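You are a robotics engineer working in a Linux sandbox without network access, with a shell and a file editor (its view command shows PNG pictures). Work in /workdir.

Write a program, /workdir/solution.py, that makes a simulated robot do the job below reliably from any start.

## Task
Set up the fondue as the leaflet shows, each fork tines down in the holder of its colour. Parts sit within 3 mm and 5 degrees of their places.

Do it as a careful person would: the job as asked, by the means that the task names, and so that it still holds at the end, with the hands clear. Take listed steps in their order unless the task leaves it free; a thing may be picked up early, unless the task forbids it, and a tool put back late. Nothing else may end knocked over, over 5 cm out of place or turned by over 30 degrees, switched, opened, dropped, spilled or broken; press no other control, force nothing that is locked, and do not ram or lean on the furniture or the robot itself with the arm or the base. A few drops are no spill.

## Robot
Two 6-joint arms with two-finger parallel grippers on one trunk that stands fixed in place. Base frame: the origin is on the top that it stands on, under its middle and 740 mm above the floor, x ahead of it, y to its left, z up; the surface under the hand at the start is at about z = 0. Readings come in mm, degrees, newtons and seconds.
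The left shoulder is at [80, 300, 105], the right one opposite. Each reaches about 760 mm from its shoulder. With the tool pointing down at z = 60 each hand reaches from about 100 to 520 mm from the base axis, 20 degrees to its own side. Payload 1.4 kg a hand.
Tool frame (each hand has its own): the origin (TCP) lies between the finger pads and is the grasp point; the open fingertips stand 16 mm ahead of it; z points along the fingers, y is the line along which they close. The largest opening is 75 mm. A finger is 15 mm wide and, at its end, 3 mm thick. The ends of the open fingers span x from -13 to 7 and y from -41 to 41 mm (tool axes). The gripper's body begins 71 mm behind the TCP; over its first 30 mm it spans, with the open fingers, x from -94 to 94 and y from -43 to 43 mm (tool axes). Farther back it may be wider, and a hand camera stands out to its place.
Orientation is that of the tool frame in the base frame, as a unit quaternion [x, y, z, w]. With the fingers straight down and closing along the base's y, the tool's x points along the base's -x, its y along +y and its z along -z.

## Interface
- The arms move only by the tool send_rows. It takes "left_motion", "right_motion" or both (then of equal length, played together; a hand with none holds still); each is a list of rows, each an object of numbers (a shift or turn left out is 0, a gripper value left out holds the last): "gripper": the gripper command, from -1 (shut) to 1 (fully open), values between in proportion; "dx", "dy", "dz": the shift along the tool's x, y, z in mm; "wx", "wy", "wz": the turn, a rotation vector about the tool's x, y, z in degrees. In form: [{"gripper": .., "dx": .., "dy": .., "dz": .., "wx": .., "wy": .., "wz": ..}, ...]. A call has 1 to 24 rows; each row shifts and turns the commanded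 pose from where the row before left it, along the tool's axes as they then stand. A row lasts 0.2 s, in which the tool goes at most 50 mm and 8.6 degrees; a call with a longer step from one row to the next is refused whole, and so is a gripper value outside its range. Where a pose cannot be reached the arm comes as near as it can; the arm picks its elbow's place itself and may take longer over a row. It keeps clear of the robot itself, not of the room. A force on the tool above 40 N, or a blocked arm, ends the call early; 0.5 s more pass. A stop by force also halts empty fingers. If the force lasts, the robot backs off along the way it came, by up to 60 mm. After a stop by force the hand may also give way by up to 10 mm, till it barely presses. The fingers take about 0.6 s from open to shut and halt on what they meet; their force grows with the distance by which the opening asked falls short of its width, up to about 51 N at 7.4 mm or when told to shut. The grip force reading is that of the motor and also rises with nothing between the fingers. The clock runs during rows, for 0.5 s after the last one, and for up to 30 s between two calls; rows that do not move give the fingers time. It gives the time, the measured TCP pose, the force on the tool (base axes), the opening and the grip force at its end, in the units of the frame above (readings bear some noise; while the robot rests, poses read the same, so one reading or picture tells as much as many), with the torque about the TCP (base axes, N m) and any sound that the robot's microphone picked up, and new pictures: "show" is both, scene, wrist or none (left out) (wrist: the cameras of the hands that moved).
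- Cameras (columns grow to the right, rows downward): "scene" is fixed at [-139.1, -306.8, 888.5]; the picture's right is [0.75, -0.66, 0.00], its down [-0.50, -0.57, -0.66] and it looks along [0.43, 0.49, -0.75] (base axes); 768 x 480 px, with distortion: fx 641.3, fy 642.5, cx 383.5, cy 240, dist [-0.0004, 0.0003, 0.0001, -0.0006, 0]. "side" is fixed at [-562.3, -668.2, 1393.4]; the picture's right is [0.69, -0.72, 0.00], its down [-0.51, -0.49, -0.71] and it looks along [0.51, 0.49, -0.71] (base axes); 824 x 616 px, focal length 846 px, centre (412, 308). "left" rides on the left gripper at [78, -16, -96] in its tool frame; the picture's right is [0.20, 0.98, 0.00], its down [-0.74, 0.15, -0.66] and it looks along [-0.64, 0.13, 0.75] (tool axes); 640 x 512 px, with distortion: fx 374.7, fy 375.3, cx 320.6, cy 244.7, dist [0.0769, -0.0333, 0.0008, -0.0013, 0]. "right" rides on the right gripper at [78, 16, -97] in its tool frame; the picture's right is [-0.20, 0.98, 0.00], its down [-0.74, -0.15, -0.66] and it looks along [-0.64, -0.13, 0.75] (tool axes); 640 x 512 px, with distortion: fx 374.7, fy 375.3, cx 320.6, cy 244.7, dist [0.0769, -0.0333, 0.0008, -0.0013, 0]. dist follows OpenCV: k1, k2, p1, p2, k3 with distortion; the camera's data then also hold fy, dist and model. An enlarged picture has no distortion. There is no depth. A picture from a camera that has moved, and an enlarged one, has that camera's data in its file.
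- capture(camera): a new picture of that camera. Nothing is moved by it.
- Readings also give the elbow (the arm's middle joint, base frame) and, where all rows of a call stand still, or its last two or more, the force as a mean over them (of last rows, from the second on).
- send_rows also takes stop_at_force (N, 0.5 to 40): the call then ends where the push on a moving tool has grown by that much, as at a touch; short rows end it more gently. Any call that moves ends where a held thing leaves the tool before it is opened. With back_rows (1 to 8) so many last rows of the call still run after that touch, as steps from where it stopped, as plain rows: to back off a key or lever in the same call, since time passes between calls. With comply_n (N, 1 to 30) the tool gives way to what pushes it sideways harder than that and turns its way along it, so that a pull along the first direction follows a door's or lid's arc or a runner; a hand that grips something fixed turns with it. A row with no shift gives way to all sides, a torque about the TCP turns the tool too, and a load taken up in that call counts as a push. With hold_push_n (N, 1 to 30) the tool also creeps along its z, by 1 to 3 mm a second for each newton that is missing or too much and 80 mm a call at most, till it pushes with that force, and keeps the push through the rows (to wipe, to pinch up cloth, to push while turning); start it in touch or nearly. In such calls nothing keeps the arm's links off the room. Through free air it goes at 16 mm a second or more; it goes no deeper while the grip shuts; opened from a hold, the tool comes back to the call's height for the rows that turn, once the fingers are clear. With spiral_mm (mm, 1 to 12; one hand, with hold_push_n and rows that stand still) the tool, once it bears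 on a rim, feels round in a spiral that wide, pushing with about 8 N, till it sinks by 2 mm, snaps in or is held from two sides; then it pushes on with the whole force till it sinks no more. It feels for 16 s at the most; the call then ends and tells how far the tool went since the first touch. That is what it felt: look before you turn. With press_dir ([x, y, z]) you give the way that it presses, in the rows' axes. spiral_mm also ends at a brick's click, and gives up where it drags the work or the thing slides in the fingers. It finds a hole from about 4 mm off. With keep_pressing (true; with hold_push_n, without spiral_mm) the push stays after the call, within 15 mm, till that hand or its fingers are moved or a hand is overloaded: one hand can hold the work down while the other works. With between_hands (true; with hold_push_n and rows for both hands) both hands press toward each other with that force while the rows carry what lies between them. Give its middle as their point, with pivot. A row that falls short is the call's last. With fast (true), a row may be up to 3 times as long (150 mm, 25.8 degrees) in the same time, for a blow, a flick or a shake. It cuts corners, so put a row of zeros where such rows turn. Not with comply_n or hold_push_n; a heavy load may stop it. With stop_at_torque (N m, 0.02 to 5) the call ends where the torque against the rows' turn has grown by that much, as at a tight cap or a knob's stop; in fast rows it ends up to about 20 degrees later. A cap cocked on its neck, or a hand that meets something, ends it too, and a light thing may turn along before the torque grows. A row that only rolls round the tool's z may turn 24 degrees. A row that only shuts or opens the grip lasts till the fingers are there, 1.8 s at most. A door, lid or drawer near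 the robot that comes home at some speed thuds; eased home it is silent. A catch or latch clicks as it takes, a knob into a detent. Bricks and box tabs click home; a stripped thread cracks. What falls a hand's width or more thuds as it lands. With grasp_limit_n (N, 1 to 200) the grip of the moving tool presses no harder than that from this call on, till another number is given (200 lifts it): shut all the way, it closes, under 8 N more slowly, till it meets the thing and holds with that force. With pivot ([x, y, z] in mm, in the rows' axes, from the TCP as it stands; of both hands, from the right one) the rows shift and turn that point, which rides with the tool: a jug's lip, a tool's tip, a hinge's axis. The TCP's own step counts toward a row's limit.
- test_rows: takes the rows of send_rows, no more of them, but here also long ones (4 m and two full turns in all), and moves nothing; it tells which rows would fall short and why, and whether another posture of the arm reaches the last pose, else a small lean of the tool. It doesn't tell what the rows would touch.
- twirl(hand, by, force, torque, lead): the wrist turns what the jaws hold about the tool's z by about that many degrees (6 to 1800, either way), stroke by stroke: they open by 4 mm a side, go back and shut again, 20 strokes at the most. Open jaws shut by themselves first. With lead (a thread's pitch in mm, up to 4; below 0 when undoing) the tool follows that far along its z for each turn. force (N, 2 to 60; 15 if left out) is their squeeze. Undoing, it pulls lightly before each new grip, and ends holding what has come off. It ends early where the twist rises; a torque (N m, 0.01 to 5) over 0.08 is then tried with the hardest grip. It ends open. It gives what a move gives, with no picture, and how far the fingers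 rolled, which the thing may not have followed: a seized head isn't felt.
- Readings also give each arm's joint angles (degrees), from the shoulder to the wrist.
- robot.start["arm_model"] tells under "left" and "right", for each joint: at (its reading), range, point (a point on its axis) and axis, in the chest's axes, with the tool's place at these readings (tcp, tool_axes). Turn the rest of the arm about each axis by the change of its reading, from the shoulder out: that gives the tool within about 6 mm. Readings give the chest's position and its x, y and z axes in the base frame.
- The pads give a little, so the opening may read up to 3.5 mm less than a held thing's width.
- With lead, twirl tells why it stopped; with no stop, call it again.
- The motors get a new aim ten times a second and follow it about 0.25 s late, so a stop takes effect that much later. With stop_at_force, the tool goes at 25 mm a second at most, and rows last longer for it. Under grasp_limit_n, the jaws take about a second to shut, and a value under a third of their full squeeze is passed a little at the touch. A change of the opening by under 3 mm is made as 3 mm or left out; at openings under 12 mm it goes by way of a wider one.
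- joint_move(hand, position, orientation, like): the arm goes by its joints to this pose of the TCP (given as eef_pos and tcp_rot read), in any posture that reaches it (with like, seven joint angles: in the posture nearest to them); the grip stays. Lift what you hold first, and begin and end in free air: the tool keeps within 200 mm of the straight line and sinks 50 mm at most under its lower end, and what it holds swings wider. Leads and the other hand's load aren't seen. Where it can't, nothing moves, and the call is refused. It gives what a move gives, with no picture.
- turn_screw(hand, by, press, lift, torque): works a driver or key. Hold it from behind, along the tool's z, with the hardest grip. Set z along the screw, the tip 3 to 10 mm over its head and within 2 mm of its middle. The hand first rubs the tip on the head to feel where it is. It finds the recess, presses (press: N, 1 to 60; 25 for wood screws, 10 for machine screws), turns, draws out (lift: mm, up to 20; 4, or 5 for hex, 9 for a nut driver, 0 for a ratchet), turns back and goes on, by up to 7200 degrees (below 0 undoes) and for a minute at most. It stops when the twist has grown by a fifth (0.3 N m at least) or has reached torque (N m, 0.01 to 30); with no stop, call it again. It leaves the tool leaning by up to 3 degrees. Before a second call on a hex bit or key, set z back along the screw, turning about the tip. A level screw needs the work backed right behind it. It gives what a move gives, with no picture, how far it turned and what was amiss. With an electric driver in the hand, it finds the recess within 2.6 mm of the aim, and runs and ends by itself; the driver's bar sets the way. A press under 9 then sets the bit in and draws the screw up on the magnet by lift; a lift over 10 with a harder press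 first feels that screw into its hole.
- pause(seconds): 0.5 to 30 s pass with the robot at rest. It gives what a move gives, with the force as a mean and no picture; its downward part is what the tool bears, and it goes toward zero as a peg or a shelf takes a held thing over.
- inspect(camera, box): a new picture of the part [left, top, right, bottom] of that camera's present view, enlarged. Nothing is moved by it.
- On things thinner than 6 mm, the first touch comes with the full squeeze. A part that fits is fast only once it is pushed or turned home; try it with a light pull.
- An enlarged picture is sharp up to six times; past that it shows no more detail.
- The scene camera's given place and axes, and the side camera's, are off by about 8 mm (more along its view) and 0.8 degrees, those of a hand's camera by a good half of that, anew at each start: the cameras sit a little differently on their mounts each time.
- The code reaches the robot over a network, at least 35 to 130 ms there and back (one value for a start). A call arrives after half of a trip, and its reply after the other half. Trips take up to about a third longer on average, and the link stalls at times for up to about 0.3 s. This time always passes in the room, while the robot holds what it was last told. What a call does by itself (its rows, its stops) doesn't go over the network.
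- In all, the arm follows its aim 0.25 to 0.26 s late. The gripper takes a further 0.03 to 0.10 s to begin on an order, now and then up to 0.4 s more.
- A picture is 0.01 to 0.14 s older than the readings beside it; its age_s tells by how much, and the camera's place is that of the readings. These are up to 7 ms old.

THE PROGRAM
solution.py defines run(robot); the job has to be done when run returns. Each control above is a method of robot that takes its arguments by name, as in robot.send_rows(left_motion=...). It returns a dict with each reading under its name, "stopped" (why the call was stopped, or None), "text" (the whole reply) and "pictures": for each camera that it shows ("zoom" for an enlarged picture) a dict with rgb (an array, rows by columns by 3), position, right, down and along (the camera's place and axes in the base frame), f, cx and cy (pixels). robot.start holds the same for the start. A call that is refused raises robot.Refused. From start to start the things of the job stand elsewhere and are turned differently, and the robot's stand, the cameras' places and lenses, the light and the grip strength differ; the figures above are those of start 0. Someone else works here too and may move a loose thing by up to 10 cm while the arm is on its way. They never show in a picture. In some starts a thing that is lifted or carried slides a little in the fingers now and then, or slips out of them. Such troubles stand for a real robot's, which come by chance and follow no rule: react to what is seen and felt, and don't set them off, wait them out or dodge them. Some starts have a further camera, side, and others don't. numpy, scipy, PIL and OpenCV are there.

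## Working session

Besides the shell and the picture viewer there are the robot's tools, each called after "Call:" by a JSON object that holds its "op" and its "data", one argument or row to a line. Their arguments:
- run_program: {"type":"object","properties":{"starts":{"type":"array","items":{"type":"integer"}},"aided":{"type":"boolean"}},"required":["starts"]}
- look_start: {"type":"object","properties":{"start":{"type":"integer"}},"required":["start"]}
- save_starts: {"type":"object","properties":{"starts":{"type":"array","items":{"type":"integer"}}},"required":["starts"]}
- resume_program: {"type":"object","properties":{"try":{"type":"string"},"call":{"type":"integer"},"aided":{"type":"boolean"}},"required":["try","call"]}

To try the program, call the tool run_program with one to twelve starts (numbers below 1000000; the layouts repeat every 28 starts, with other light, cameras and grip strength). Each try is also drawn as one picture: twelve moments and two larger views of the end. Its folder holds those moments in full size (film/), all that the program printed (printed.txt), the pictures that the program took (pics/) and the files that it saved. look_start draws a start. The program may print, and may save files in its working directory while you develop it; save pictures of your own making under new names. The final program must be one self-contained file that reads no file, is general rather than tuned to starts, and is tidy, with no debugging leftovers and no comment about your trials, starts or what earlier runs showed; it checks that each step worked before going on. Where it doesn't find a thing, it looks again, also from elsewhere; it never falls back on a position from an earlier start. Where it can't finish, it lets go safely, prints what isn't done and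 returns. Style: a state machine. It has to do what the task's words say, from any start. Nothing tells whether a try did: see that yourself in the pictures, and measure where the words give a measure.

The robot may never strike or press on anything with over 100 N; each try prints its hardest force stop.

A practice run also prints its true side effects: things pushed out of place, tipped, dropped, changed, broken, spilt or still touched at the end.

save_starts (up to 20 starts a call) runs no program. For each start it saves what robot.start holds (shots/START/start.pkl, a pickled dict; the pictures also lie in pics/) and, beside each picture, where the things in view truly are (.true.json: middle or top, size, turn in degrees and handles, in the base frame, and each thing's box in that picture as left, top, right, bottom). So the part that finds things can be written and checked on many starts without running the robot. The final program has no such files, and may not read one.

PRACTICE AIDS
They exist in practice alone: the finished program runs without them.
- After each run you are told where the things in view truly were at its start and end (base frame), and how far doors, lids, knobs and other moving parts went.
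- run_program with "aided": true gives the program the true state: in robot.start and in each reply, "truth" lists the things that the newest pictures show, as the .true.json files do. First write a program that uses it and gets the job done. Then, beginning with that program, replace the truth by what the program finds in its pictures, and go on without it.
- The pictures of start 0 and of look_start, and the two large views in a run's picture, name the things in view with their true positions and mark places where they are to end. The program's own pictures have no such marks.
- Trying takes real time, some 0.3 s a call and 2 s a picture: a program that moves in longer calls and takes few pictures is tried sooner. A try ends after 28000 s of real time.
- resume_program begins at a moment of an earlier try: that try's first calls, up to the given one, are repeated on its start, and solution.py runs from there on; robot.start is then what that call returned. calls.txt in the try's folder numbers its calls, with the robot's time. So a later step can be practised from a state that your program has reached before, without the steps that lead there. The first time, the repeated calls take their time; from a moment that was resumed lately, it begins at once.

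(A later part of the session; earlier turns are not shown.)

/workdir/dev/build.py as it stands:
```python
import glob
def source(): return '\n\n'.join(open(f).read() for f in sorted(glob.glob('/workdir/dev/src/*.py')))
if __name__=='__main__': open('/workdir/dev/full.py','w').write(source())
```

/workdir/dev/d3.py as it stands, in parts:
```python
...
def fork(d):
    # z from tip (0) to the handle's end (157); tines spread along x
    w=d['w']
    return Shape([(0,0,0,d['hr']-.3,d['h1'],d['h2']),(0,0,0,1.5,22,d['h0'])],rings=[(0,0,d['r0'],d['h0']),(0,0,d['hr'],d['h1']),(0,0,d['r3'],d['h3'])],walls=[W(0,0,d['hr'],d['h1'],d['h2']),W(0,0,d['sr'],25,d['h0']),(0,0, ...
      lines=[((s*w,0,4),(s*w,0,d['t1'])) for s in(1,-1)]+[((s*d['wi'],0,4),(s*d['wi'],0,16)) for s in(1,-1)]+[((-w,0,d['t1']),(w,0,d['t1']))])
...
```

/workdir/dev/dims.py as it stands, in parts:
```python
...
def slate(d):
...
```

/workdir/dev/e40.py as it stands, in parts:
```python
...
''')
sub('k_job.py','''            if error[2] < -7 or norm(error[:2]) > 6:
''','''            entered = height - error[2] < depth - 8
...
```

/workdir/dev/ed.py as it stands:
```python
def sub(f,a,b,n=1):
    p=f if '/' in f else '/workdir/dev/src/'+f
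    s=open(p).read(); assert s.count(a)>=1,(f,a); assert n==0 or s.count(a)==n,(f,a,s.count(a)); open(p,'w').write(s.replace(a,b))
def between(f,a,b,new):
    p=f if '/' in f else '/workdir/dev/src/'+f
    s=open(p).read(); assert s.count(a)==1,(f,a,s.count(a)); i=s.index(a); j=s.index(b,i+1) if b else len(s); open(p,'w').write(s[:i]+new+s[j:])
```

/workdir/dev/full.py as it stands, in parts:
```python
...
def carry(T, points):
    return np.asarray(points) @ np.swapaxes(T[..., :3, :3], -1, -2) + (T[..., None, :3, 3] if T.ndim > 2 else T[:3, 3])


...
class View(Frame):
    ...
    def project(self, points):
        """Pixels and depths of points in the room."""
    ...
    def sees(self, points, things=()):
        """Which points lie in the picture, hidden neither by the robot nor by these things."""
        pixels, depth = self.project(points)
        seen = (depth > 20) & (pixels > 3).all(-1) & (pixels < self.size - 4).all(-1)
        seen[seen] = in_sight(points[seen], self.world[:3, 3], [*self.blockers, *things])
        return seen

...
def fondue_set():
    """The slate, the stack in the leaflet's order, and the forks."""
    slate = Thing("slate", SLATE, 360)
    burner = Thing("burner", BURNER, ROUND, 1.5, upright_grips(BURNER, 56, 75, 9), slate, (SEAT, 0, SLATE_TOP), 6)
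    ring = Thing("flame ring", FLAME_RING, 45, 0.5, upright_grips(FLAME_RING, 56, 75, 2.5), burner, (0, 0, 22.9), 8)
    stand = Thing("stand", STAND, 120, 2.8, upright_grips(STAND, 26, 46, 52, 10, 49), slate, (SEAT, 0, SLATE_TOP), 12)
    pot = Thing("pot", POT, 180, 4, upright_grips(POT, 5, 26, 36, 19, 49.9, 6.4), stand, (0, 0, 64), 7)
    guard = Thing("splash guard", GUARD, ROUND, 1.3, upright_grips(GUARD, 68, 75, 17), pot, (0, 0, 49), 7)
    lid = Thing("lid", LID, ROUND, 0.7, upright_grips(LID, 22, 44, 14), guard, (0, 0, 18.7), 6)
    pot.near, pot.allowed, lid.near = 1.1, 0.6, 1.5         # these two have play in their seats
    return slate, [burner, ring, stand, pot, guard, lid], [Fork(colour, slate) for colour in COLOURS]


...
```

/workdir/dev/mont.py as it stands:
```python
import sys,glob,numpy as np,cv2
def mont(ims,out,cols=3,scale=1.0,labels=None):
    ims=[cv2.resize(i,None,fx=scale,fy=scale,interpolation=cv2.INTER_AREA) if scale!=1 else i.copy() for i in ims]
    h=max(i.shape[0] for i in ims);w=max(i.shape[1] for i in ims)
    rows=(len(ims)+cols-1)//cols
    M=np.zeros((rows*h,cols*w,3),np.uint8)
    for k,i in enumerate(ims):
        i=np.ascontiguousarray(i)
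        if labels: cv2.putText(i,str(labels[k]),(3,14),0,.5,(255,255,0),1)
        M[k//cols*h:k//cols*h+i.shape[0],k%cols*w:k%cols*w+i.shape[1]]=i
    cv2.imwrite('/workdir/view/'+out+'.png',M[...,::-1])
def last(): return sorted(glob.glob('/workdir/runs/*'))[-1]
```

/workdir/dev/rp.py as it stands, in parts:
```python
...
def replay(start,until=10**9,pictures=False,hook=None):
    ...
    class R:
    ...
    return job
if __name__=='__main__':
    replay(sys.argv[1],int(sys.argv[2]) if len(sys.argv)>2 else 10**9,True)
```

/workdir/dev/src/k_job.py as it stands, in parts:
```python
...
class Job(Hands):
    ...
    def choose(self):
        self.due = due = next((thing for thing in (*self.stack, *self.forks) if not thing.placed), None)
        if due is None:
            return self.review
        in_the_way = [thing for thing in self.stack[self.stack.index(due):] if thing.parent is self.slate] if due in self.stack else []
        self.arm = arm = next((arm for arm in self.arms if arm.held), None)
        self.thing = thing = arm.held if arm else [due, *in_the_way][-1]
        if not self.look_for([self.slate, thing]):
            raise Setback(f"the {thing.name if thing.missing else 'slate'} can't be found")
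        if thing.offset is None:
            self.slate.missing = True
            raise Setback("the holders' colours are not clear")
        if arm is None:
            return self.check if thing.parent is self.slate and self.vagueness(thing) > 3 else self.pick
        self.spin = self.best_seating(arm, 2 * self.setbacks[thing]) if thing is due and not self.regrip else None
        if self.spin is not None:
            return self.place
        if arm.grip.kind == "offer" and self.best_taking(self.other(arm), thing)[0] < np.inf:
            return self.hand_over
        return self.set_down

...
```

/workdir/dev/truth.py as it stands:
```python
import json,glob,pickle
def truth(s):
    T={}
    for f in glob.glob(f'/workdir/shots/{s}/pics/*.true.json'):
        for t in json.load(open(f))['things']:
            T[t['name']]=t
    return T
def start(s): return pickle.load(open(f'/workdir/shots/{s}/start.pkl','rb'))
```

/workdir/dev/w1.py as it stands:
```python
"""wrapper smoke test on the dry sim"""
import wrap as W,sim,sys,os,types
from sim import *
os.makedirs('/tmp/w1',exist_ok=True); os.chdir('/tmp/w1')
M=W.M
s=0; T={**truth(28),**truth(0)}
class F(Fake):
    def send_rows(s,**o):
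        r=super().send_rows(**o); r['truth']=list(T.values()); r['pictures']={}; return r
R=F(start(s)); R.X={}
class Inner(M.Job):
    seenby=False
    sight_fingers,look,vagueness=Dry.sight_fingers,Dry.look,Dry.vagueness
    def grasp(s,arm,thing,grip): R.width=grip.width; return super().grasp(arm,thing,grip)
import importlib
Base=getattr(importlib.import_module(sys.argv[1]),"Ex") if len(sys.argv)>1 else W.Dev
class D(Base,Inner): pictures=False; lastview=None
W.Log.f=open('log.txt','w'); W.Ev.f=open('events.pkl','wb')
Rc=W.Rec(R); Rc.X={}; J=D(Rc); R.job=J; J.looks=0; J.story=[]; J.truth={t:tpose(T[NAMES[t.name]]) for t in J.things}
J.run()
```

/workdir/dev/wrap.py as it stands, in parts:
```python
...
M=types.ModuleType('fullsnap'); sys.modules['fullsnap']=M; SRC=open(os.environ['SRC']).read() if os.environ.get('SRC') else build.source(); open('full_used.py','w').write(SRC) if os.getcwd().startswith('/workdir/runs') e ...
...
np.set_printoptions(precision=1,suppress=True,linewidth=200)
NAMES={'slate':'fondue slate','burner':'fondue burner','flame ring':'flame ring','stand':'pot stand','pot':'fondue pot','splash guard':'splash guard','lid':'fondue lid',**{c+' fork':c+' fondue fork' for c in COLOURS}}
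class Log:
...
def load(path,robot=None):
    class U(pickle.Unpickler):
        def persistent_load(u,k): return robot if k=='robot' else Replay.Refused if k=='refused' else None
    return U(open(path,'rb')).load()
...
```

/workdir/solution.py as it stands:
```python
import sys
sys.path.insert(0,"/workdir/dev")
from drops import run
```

```bash
cd /workdir/dev; sed -n 96,230p src/a_geom.py
```

```text
def both(R):
    """Turns the axes of a shift and turn."""
    return np.kron(np.eye(2), R[:3, :3])


def norm(v):
    return np.linalg.norm(v, axis=-1)


def unit(v):
    return v / np.maximum(norm(v), 1e-9)[..., None]


def angle_between(a, b):
    return np.arccos(np.clip((unit(a) * unit(b)).sum(-1), -1, 1)) / RAD


def bearing(v):
    return np.arctan2(v[..., 1], v[..., 0]) / RAD


def wrap(angle, period=360):
    return (angle + period / 2) % period - period / 2


def polar(radius, angle, z=0.0):
    return np.stack(np.broadcast_arrays(radius * np.cos(angle * RAD), radius * np.sin(angle * RAD), z), -1)


def grid(*axes):
    """All combinations of the axes' values, as one array for each axis."""
    return [values.ravel() for values in np.meshgrid(*axes, indexing="ij")]


# ---------------------------------------------------------------- shapes

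def box(low, high, T=np.eye(4)):
    return carry(T, list(itertools.product(*zip(low, high))))


class Shape:
    """A thing's solids (upright tubes and convex hulls), the edges that a camera sees on it, and its colours."""

    def __init__(self, tubes=(), hulls=(), rings=(), walls=(), lines=(), marks=(), blur=0.0):
        self.blur = blur                                        # mm by which gloss may shift an edge
        self.tubes = np.array(tubes, float).reshape(-1, 6)      # x, y, inner r, outer r, low z, high z
        self.hulls = [np.array(h, float) for h in hulls]
        self.planes = [np.unique(ConvexHull(h).equations.round(5), axis=0) for h in self.hulls]
        self.rings = list(rings)                                # x, y, r, z
        self.walls = list(walls)                                # x, y, low r, low z, high r, high z
        self.lines = [np.array(ends, float) for ends in lines]
        self.marks = [(colour, np.array(points, float).reshape(-1, 3)) for colour, points in marks]
        bounds = self.hulls + [box((x - r, y - r, a), (x + r, y + r, b)) for x, y, _, r, a, b in self.tubes]
        self.low, self.high = np.vstack(bounds).min(0), np.vstack(bounds).max(0)
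        self.middle, self.radius = (self.low + self.high) / 2, norm(self.high - self.low) / 2

    def edges(self, eye, spacing):
        """Points on the edges as seen from eye, in the shape's own frame, their tangents, and the stretch of edge that each is on."""
        points, tangents, stretches, lines = [], [], [], list(self.lines)
        for x, y, r, z in self.rings:
            angles = np.linspace(0, 360, max(8, int(2 * np.pi * r / spacing)), endpoint=False)
            points.append(polar(r, angles, z) + (x, y, 0))
            tangents.append(polar(1, angles + 90))
            stretches.append(10 * len(points) + angles // 90)
        for x, y, r0, z0, r1, z1 in self.walls:
            away, level_r = eye[:2] - (x, y), r0 + (r1 - r0) * (eye[2] - z0) / (z1 - z0)
            if norm(away) > 1.1 * abs(level_r):
                for sign in (1, -1):
                    angle = bearing(away) + sign * np.arccos(level_r / norm(away)) / RAD
                    lines.append((polar(r0, angle, z0) + (x, y, 0), polar(r1, angle, z1) + (x, y, 0)))
        for a, b in lines:
            count = max(2, int(norm(b - a) / spacing))
            points.append(a + np.outer((np.arange(count) + 0.5) / count, b - a))
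            tangents.append(np.tile(unit(b - a), (count, 1)))
            stretches.append(10 * len(points) + norm(points[-1] - a) // 75)
        return np.vstack(points), np.vstack(tangents), np.hstack(stretches)

    def skin(self, spacing, growth=0.0):
        """Points all over the solids, so far apart at the origin and by growth more for each mm from it."""
        dense = list(self.hulls)
        for x, y, inner, outer, low, high in self.tubes:
            r, z, angle = grid([outer, inner], np.r_[low, high, low:high:spacing / 2], np.arange(0, 360, 4.0))
            dense.append(polar(r, angle, z) + (x, y, 0))
        a, b = grid(np.linspace(0, 1, 17), np.linspace(0, 1, 17))
        shares = np.c_[a, b, 1 - a - b][a + b <= 1]
        shares = shares[np.argsort(shares.min(1), kind="stable")]
        dense += [(shares @ h[ConvexHull(h).simplices]).swapaxes(0, 1).reshape(-1, 3) for h in self.hulls]
        dense, kept = np.vstack(dense), []
        while len(dense):
            kept.append(dense[0])
            dense = dense[norm(dense - dense[0]) > spacing + growth * norm(dense[0])]
        return np.array(kept)

    def surface(self):
        return self.skin(min(9, self.radius / 7) if self.radius < 100 else 16)

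    def hides(self, points, eye, grow):
        """Which points the solids, grown by so much, hide from eye."""
        ray = eye - points
        ray[np.abs(ray) < 1e-6] = 1e-6
        hidden = np.zeros(len(points), bool)
        if len(self.tubes):
            x, y, inner, outer, low, high = self.tubes.T[:, :, None]
            px, py = points[:, 0] - x, points[:, 1] - y
            a = ray[:, 0] ** 2 + ray[:, 1] ** 2
            b, c = px * ray[:, 0] + py * ray[:, 1], px ** 2 + py ** 2
            root = np.sqrt(np.maximum(b * b - a * (c - (outer + grow) ** 2), 0))
            ends = (low - grow - points[:, 2]) / ray[:, 2], (high + grow - points[:, 2]) / ray[:, 2]
            t0 = np.maximum(np.maximum((-b - root) / a, np.minimum(*ends)), 0)
            t1 = np.minimum(np.minimum((-b + root) / a, np.maximum(*ends)), 1)
            widest = np.maximum(a * t0 * t0 + 2 * b * t0, a * t1 * t1 + 2 * b * t1) + c
            hidden |= ((t1 > t0) & (widest > np.maximum(inner - grow, 0) ** 2)).any(0)
        for planes in self.planes:
            slope = ray @ planes[:, :3].T
            t = (grow - points @ planes[:, :3].T - planes[:, 3]) / np.where(slope == 0, 1e-9, slope)
            hidden |= np.where(slope < 0, t, 0).max(1).clip(0) < np.where(slope >= 0, t, 1).min(1).clip(None, 1)
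        return hidden

    def distance(self, points, within=45):
        """Distance of each point from the solids (below zero inside), up to within."""
        result = np.full(points.shape[:-1], float(within))
        near = ((points > self.low - within) & (points < self.high + within)).all(-1)
        points, nearest = points[near], result[near]
        for x, y, inner, outer, low, high in self.tubes:
            r = np.hypot(points[:, 0] - x, points[:, 1] - y)
            across = np.maximum(r - outer, inner - r) if inner else r - outer
            along = np.maximum(points[:, 2] - high, low - points[:, 2])
            nearest = np.minimum(nearest, np.hypot(across.clip(0), along.clip(0)) + np.maximum(across, along).clip(None, 0))
        for planes in self.planes:
            nearest = np.minimum(nearest, (planes[:, :3] @ points.T + planes[:, 3:]).max(0))
        result[near] = nearest
        return result
```

```bash
cd /workdir/dev; cat > fl.py <<'E'
"""collects belief + picture at looks after the fall"""
import sys,pickle,copy
from rp import *
CASES={'107':('burner',74),'109':('flame ring',115),'110':('stand',153),'113':('splash guard',280),'114':('lid',398),'117':('pot',214),'122':('splash guard',444)}
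if __name__=='__main__':
    s=sys.argv[1]; name,k=CASES[s]; out=[]
    def hook(J,arm,focus,v,R):
        if Log.n>k and not focus:
            t=R.truth[NAMES[name]]; b=R.truth['fondue slate']; off=carry(J.slate.world,(0,0,34))-b['centre']; c=t['centre']+off
            view=J.lastview
            if view.sees(c[None])[0] and len(out)<8:
                J.lastview=None; J.robot=None; J.troubles=None
                keep=[(a.calm,a.picture) for a in J.arms]
                for a in J.arms: del a.calm,a.picture; a.robot=None
                D=M.Job.__new__(M.Job); D.__dict__.update(J.__dict__)
                out.append(pickle.dumps((Log.n,D,view,arm.name,c,t['tilt'],t['yaw'])))
                J.robot=R
                for a,(c_,p_) in zip(J.arms,keep): a.calm,a.picture=c_,p_
    replay('/workdir/runs/018_start'+s,k+70,False,hook); pickle.dump(out,open('/workdir/dev/fallen_%s.pkl'%s,'wb')); print(s,len(out))
E
export OMP_NUM_THREADS=1 OPENBLAS_NUM_THREADS=1; echo 107 109 110 113 114 117 122 | xargs -n1 -P2 python fl.py 2>&1 | tail; python - <<'E'
from fl import *
from mont import mont
ims=[];lab=[]
for s in CASES:
    L=[pickle.loads(x) for x in pickle.load(open('fallen_%s.pkl'%s,'rb'))]
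    for n,J,v,a,c,tilt,yaw in L[:4]:
        p,d=v.project(c); r=int(105*v.f[0]/d); x,y=p.astype(int); im=np.pad(v.rgb,((300,300),(300,300),(0,0)))[y+300-r:y+300+r,x+300-r:x+300+r]
        ims.append(cv2.resize(im,(200,200),interpolation=cv2.INTER_CUBIC)); lab.append('%s %d t%d'%(s,n,tilt))
mont(ims,'a',8,1,lab)
E
```

```text
109 5
107 8
110 5
113 8
117 2
114 8
122 8
```

View /workdir/view/a.png

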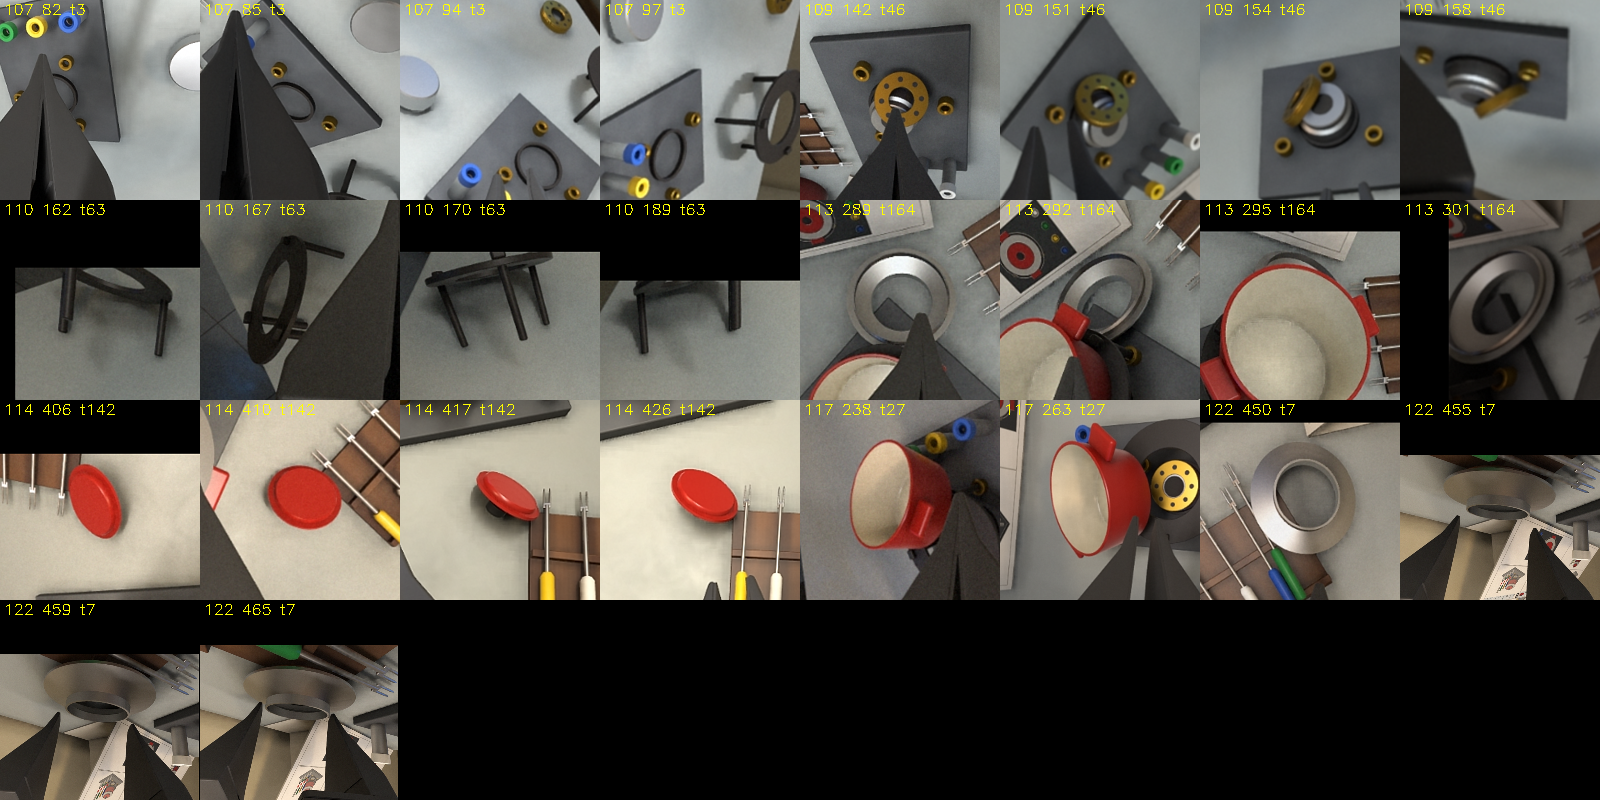

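```bash
cd /workdir/dev; python - <<'E'
from ed import *
sub('k_job.py','''        self.due = due = next((thing for thing in (*self.stack, *self.forks) if not thing.placed), None)
        if due is None:
            return self.review
        in_the_way = [thing for thing in self.stack[self.stack.index(due):] if thing.parent is self.slate] if due in self.stack else []
        self.arm = arm = next((arm for arm in self.arms if arm.held), None)
''','''        forks = sorted(self.forks, key=lambda fork: (not isinstance(fork.parent, Tool), self.setbacks[fork] // 3))
        self.due = due = next((thing for thing in (*self.stack, *forks) if not thing.placed), None)
        if due is None:
            return self.review
        in_the_way = [thing for thing in self.stack[self.stack.index(due):] if thing.parent is self.slate] if due in self.stack else []
        self.arm = arm = next((arm for arm in self.arms if arm.held), None)
''')
E
python build.py; export OMP_NUM_THREADS=1 OPENBLAS_NUM_THREADS=1
(time (python sim.py $(seq 0 13) > /tmp/s1.txt 2>&1 & python sim.py $(seq 14 27) > /tmp/s2.txt 2>&1; wait)) 2>&1 | grep real; cat /tmp/s1.txt /tmp/s2.txt | cut -c1-200
```

```text
real	6m21.425s
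The fondue is set up.
0 bur:L20 fla:L19 sta:L19 pot:R40 (219,120) pot:L20 [0.54 1.7s] w53/252 spl:R29 (219,120) spl:L30 lid:L29 blu:R23 yel:R12 gre:R23 whi:R20 >:L71 | 292 1645 112 25s route 10 max 0 [(1, 20), (2, 13), (3,
The fondue is set up.
1 bur:L20 fla:L19 sta:L40 pot:L30 [1.09 0.6s] w39/432 spl:L40 lid:L29 blu:L15 yel:L15 gre:L23 whi:L15 | 258 1494 96 17s route 7 max 0 [(1, 20), (2, 15), (3, 6)] {}
The fondue is set up.
2 bur:L40 fla:L19 sta:L19 pot:R50 [0.51 0.2s] w70/255 spl:R29 (280,40) spl:L29 lid:L40 blu:R20 >:L83 yel:L23 gre:R20 >:L73 whi:L23 | 285 1660 108 32s route 18 max 2 [(1, 18), (2, 15), (3, 6), (4, 4)] 
The fondue is set up.
3 bur:L19 fla:L20 sta:L19 pot:L50 [0.66 1.0s] w48/301 spl:R29 (219,160) spl:L30 lid:L40 blu:R12 yel:R10 >:L84 gre:R15 whi:L18 (239,-149) whi:R16 | 297 1704 110 26s route 14 max 2 [(1, 19), (2, 15), (3
The fondue is set up.
4 bur:L20 fla:L19 sta:L19 pot:R40 (199,20) pot:L20 [0.58 1.0s] w27/224 spl:R19 (219,120) spl:L30 lid:L40 blu:R12 yel:R20 >:L60 gre:R15 (190,-70) gre:R16 whi:R12 (199,-64) whi:R16 | 327 1791 126 26s ro
The fondue is set up.
5 bur:L10 fla:L19 sta:L19 pot:R30 [0.47 0.2s] w63/255 spl:R40 lid:L29 blu:R26 yel:L23 gre:R20 >:L76 whi:L20 | 255 1437 94 23s route 14 max 2 [(1, 12), (2, 14), (3, 8), (4, 2), (5, 1)] {'leafF': (1, 'l
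The fondue is set up.
6 bur:L20 fla:L10 sta:L19 pot:R50 [0.77 0.1s] w46/241 spl:R40 (200,80) spl:L30 lid:L29 blu:L23 yel:L23 gre:R20 >:L70 whi:L23 | 273 1550 102 34s route 22 max 6 [(1, 8), (2, 19), (3, 5), (4, 4), (5, 1)]
The fondue is set up.
7 bur:L19 fla:L40 sta:L19 pot:L40 [0.92 0.8s] w30/360 spl:R19 (199,-79) spl:L30 lid:L40 blu:R11 yel:R11 gre:R11 whi:R11 | 277 1671 98 20s route 8 max 0 [(1, 18), (2, 14), (3, 6), (4, 1)] {'mill': (3, 
The fondue is set up.
8 bur:L19 fla:L19 sta:L19 pot:L40 [0.57 1.3s] w55/283 spl:R19 (199,20) spl:L20 lid:L40 blu:R28 yel:R26 gre:R28 whi:R15 | 272 1525 99 26s route 12 max 1 [(1, 19), (2, 14), (3, 6), (4, 1)] {'mill': (4, 
The fondue is set up.
9 bur:L20 fla:L19 sta:L29 pot:R40 (219,60) pot:L20 [0.58 1.6s] w27/224 spl:R19 (219,40) spl:L30 lid:L40 blu:R12 yel:R20 >:L93 gre:L20 (210,129) gre:R16 whi:L20 (219,90) whi:R16 | 345 2008 129 38s rout
The fondue is set up.
10 bur:L29 fla:L29 sta:L50 pot:L40 [1.03 0.3s] w27/431 spl:L40 lid:L40 blu:L15 yel:L15 gre:L23 whi:L15 | 252 1384 92 14s route 8 max 0 [(1, 17), (2, 10), (3, 8), (4, 2)] {}
The fondue is set up.
11 bur:L19 fla:L9 sta:L19 pot:R50 [0.44 0.6s] w64/235 spl:R29 (480,-39) spl:L39 lid:L40 blu:R11 yel:R10 >:L81 gre:R10 >:L46 whi:R10 >:L60 | 310 1931 117 24s route 10 max 1 [(1, 30), (2, 13), (3, 8), (
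The fondue is set up.
12 bur:L20 fla:L19 sta:L19 pot:L50 [0.55 1.1s] w51/284 spl:R19 (200,-39) spl:L30 lid:L40 blu:R26 yel:R28 gre:R32 whi:R23 | 284 1698 102 20s route 7 max 1 [(1, 28), (2, 15), (3, 4)] {'rest': (11, 'l0',
The fondue is set up.
13 bur:L19 fla:L19 sta:L19 pot:L40 [0.79 1.2s] w24/325 spl:R19 (219,120) spl:L30 lid:L40 blu:R26 yel:R28 gre:R32 whi:R10 >:L71 | 284 1691 105 23s route 9 max 1 [(1, 23), (2, 9), (3, 9), (4, 2)] {'mill
The fondue is set up.
14 bur:L19 fla:L19 sta:L19 pot:L40 [0.67 1.2s] w47/301 spl:R19 (199,20) spl:L30 lid:L40 blu:R26 yel:R28 gre:R20 >:L97 whi:R15 (184,0) whi:R16 | 295 1713 110 26s route 11 max 1 [(1, 16), (2, 15), (3, 7
The fondue is set up.
15 bur:L10 fla:L20 sta:L29 pot:R40 (239,160) pot:L20 [0.63 1.1s] w40/245 spl:R29 (220,120) spl:L30 lid:L40 blu:R11 yel:R11 gre:R11 whi:R15 | 285 1601 104 25s route 11 max 2 [(1, 12), (2, 16), (3, 8), 
The fondue is set up.
16 bur:L20 fla:L20 sta:L19 pot:R40 (199,40) pot:L20 [0.57 1.1s] w40/245 spl:R19 (219,140) spl:L30 lid:L40 blu:R15 yel:R15 gre:R15 whi:R15 | 285 1553 104 27s route 11 max 1 [(1, 15), (2, 15), (3, 6), (
The fondue is set up.
17 bur:L10 fla:L19 sta:L29 pot:R40 (239,20) pot:L20 [0.55 1.4s] w42/248 spl:R19 (219,-19) spl:L30 lid:L40 blu:R28 yel:R15 gre:R23 whi:R20 >:L63 | 298 1713 110 25s route 11 max 1 [(1, 18), (2, 14), (3,
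The fondue is set up.
18 bur:L10 fla:L19 sta:L19 pot:L50 [0.60 1.1s] w26/233 spl:R19 (180,-39) spl:L40 lid:L40 blu:R10 >:L67 yel:R10 >:L71 gre:R20 >:L64 whi:R23 | 314 2013 118 38s route 21 max 8 [(1, 28), (2, 16), (3, 4), 
The fondue is set up.
19 bur:L20 fla:L19 sta:L19 pot:L40 [0.74 1.2s] w38/259 spl:R19 (199,120) spl:L30 lid:L29 blu:R26 yel:R28 gre:R20 >:L77 whi:L20 (230,109) whi:R16 | 302 1787 112 34s route 20 max 9 [(1, 22), (2, 10), (3
The fondue is set up.
20 bur:L19 fla:L40 sta:L19 pot:L40 [0.74 1.2s] w38/260 spl:R19 (199,120) spl:L30 lid:L40 blu:R26 yel:R15 gre:R15 whi:R15 | 274 1611 98 22s route 10 max 2 [(1, 19), (2, 11), (3, 7), (4, 1), (5, 1)] {'m
The fondue is set up.
21 bur:L19 fla:L19 sta:L19 pot:R50 [0.45 0.9s] w70/279 spl:R19 (219,0) spl:L30 lid:L40 blu:R11 yel:R20 >:L67 gre:R20 >:L57 whi:L20 | 287 1689 110 25s route 11 max 1 [(1, 18), (2, 18), (3, 3), (4, 4)] 
The fondue is set up.
22 bur:L20 fla:L10 sta:L19 pot:R40 [0.44 0.3s] w70/280 spl:R40 lid:L40 blu:R15 yel:L23 gre:R20 >:L79 whi:L20 | 262 1521 94 23s route 14 max 2 [(1, 17), (2, 15), (3, 3), (4, 3), (5, 1)] {'mill': (4, 'r
The fondue is set up.
23 bur:L19 fla:L29 sta:L19 pot:L40 [0.78 1.3s] w48/327 spl:L40 lid:L40 blu:R26 yel:R28 gre:R15 whi:R15 (520,-170) whi:R10 >:L84 | 286 1700 104 22s route 10 max 1 [(1, 19), (2, 11), (3, 7), (4, 3), (5,
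The fondue is set up.
24 bur:L19 fla:L19 sta:L19 pot:R50 [0.59 0.2s] w47/251 spl:R9 (199,80) spl:L30 lid:L29 blu:R20 >:L59 yel:R20 >:L82 gre:R11 whi:R11 | 293 1735 108 29s route 16 max 1 [(1, 17), (2, 13), (3, 9), (4, 3), 
The fondue is set up.
25 bur:L9 fla:L19 sta:L19 pot:R50 [0.44 1.3s] w64/236 spl:L40 lid:L40 blu:R15 yel:R20 >:L81 gre:R20 >:L67 whi:L20 | 271 1564 100 18s route 8 max 1 [(1, 19), (2, 14), (3, 5), (4, 2)] {}
The fondue is set up.
26 bur:L19 fla:L19 sta:L19 pot:R50 [0.45 0.5s] w67/230 spl:R9 (179,80) spl:L40 lid:L29 blu:R20 >:L68 yel:R20 >:L63 gre:R20 >:L72 whi:L23 | 298 1697 114 25s route 12 max 1 [(1, 21), (2, 16), (3, 8), (4
The fondue is set up.
27 bur:L19 fla:L10 sta:L19 pot:L50 [0.66 0.9s] w46/280 spl:R29 (199,60) spl:L30 lid:L40 blu:R12 yel:R10 >:L56 gre:R15 (360,-195) gre:R13 whi:L20 (230,169) whi:R16 | 312 1787 117 32s route 17 max 2 [(1
```

```bash
cd /workdir/dev; cat /tmp/s1.txt /tmp/s2.txt | grep -v "set up" | sed -E 's/^([0-9]+) .*\] (\{.*)$/\1 \2/' | cut -c1-220; grep -n -i -B1 -A12 "leafF" sim.py | head -50
```

```text
0 {}
1 {}
2 {'rest': (14, 'r0', [32, 49, 59, 52, 47, 71], 'pot', ['grasp', 'settle', 'approach'])}
3 {}
4 {'rest': (13, 'l0', [-60, 41, 77, 25, 14, 18], 'lid', ['grasp', 'settle', 'approach'])}
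5 {'leafF': (1, 'l0', [19, 26, 84, 50, 3, 9], 'stand', ['draw_off', 'slide'])}
6 {}
7 {'mill': (3, 'r1', [-28, -47, 125, 82, -49, 91], 'survey', ['look_for', 'explore', 'look_from'])}
8 {'mill': (4, 'r1', [-27, -47, 125, 81, -48, 92], 'survey', ['look_for', 'explore', 'look_from'])}
9 {}
10 {}
11 {'mill': (10, 'r1', [19, -18, 104, 64, 10, -74], 'splas', ['grasp', 'go', 'swing'])}
12 {'rest': (11, 'l0', [-38, 51, 57, 33, -36, -45], 'pot', ['grasp'])}
13 {'mill': (10, 'r1', [19, -19, 106, 70, 24, -83], 'survey', ['look_for', 'explore', 'park'])}
14 {'mill': (9, 'r1', [14, 40, 69, 52, 3, 8], 'splas', ['grasp', 'settle', 'approach'])}
15 {}
16 {}
17 {}
18 {}
19 {'mill': (5, 'r1', [-27, -47, 124, 81, -47, 91], 'survey', ['look_for', 'explore', 'park'])}
20 {'mill': (5, 'r1', [-27, -47, 124, 81, -47, 91], 'survey', ['look_for', 'explore', 'park'])}
21 {}
22 {'mill': (4, 'r1', [-27, -47, 125, 81, -48, 92], 'survey', ['look_for', 'explore', 'look_from'])}
23 {'mill': (5, 'r1', [-27, -47, 124, 81, -47, 91], 'survey', ['look_for', 'explore', 'park'])}
24 {}
25 {}
26 {}
27 {}
11-       'leafM':Frame(at(446+off[0],-496+off[1],0)@rz(-109),shape=wedge),
12:       'leafF':Frame(at(612,176,0)@rz(-94) if l==5 else at(694+off[0],232+off[1],0)@rz(-109),shape=wedge)}
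13-    mid=np.mean([T[c+' fondue fork']['centre'] for c in COLOURS],0)
14-    X['rest']=Frame(at(mid[0],mid[1],0)@rz(T['blue fondue fork']['yaw'])@at(0,-10,0),shape=Shape(hulls=[box((-67,-60,0),(67,60,4)),box((-67,-52,0),(67,-44,12)),box((-67,34,0),(67,42,12))]))
15-    return X
16-class Fake:
17-    class Refused(Exception): pass
18-    def __init__(s,st): s.start=st; s.r={k:v for k,v in st.items() if k!='pictures'}; s.r['stopped']=None; s.rows=0; s.calls=0; s.worst={}; s.cmd={}
19-    def send_rows(s,left_motion=None,right_motion=None,**o):
20-        J=s.job; arm=J.arms[left_motion is None]; n=arm.name; T=s.cmd.get(n,arm.read_pose(s.r)); qs=[]; s.calls+=1
21-        for r in left_motion or right_motion:
22-            d=np.array([r[k] for k in('dx','dy','dz','wx','wy','wz')]); assert norm(d[:3])<=50 and norm(d[3:])<=8.6,d
23-            T=T@pose(turn(d[3:]),d[:3]); s.rows+=1; qs.append(joint_angles(inv(arm.drawn_foot)@T)+arm.tool.errors(arm.tool.read))
24-            if 'gripper' in r:
```

```bash
cd /workdir/dev; export OMP_NUM_THREADS=1 OPENBLAS_NUM_THREADS=1; timeout 500 python w1.py 2>&1 | tail -3 | cut -c1-200; cp -r src old/src_v9; python build.py; cp full.py ../solution.py; head -32 ../solution.py; python -m pyflakes ../solution.py 2>&1 | head -5
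```

```text
The fondue is set up.
import collections
import contextlib
import functools
import itertools

import cv2
import numpy as np
from scipy import ndimage
from scipy.sparse.csgraph import dijkstra
from scipy.spatial import ConvexHull, KDTree
from scipy.spatial.transform import Rotation

RAD = np.pi / 180
UP = np.array([0.0, 0.0, 1.0])


# ---------------------------------------------------------------- poses (4x4 matrices or stacks of them; mm, degrees)

def pose(R=np.eye(3), p=(0, 0, 0)):
    T = np.zeros((*np.broadcast_shapes(np.shape(R)[:-2], np.shape(p)[:-1]), 4, 4))
    T[..., :3, :3], T[..., :3, 3], T[..., 3, 3] = R, p, 1
    return T


def at(x, y, z):
    return pose(p=np.stack(np.broadcast_arrays(x, y, z), -1))


def up(height):
    return at(0, 0, height)


python3.13: No module named pyflakes
```

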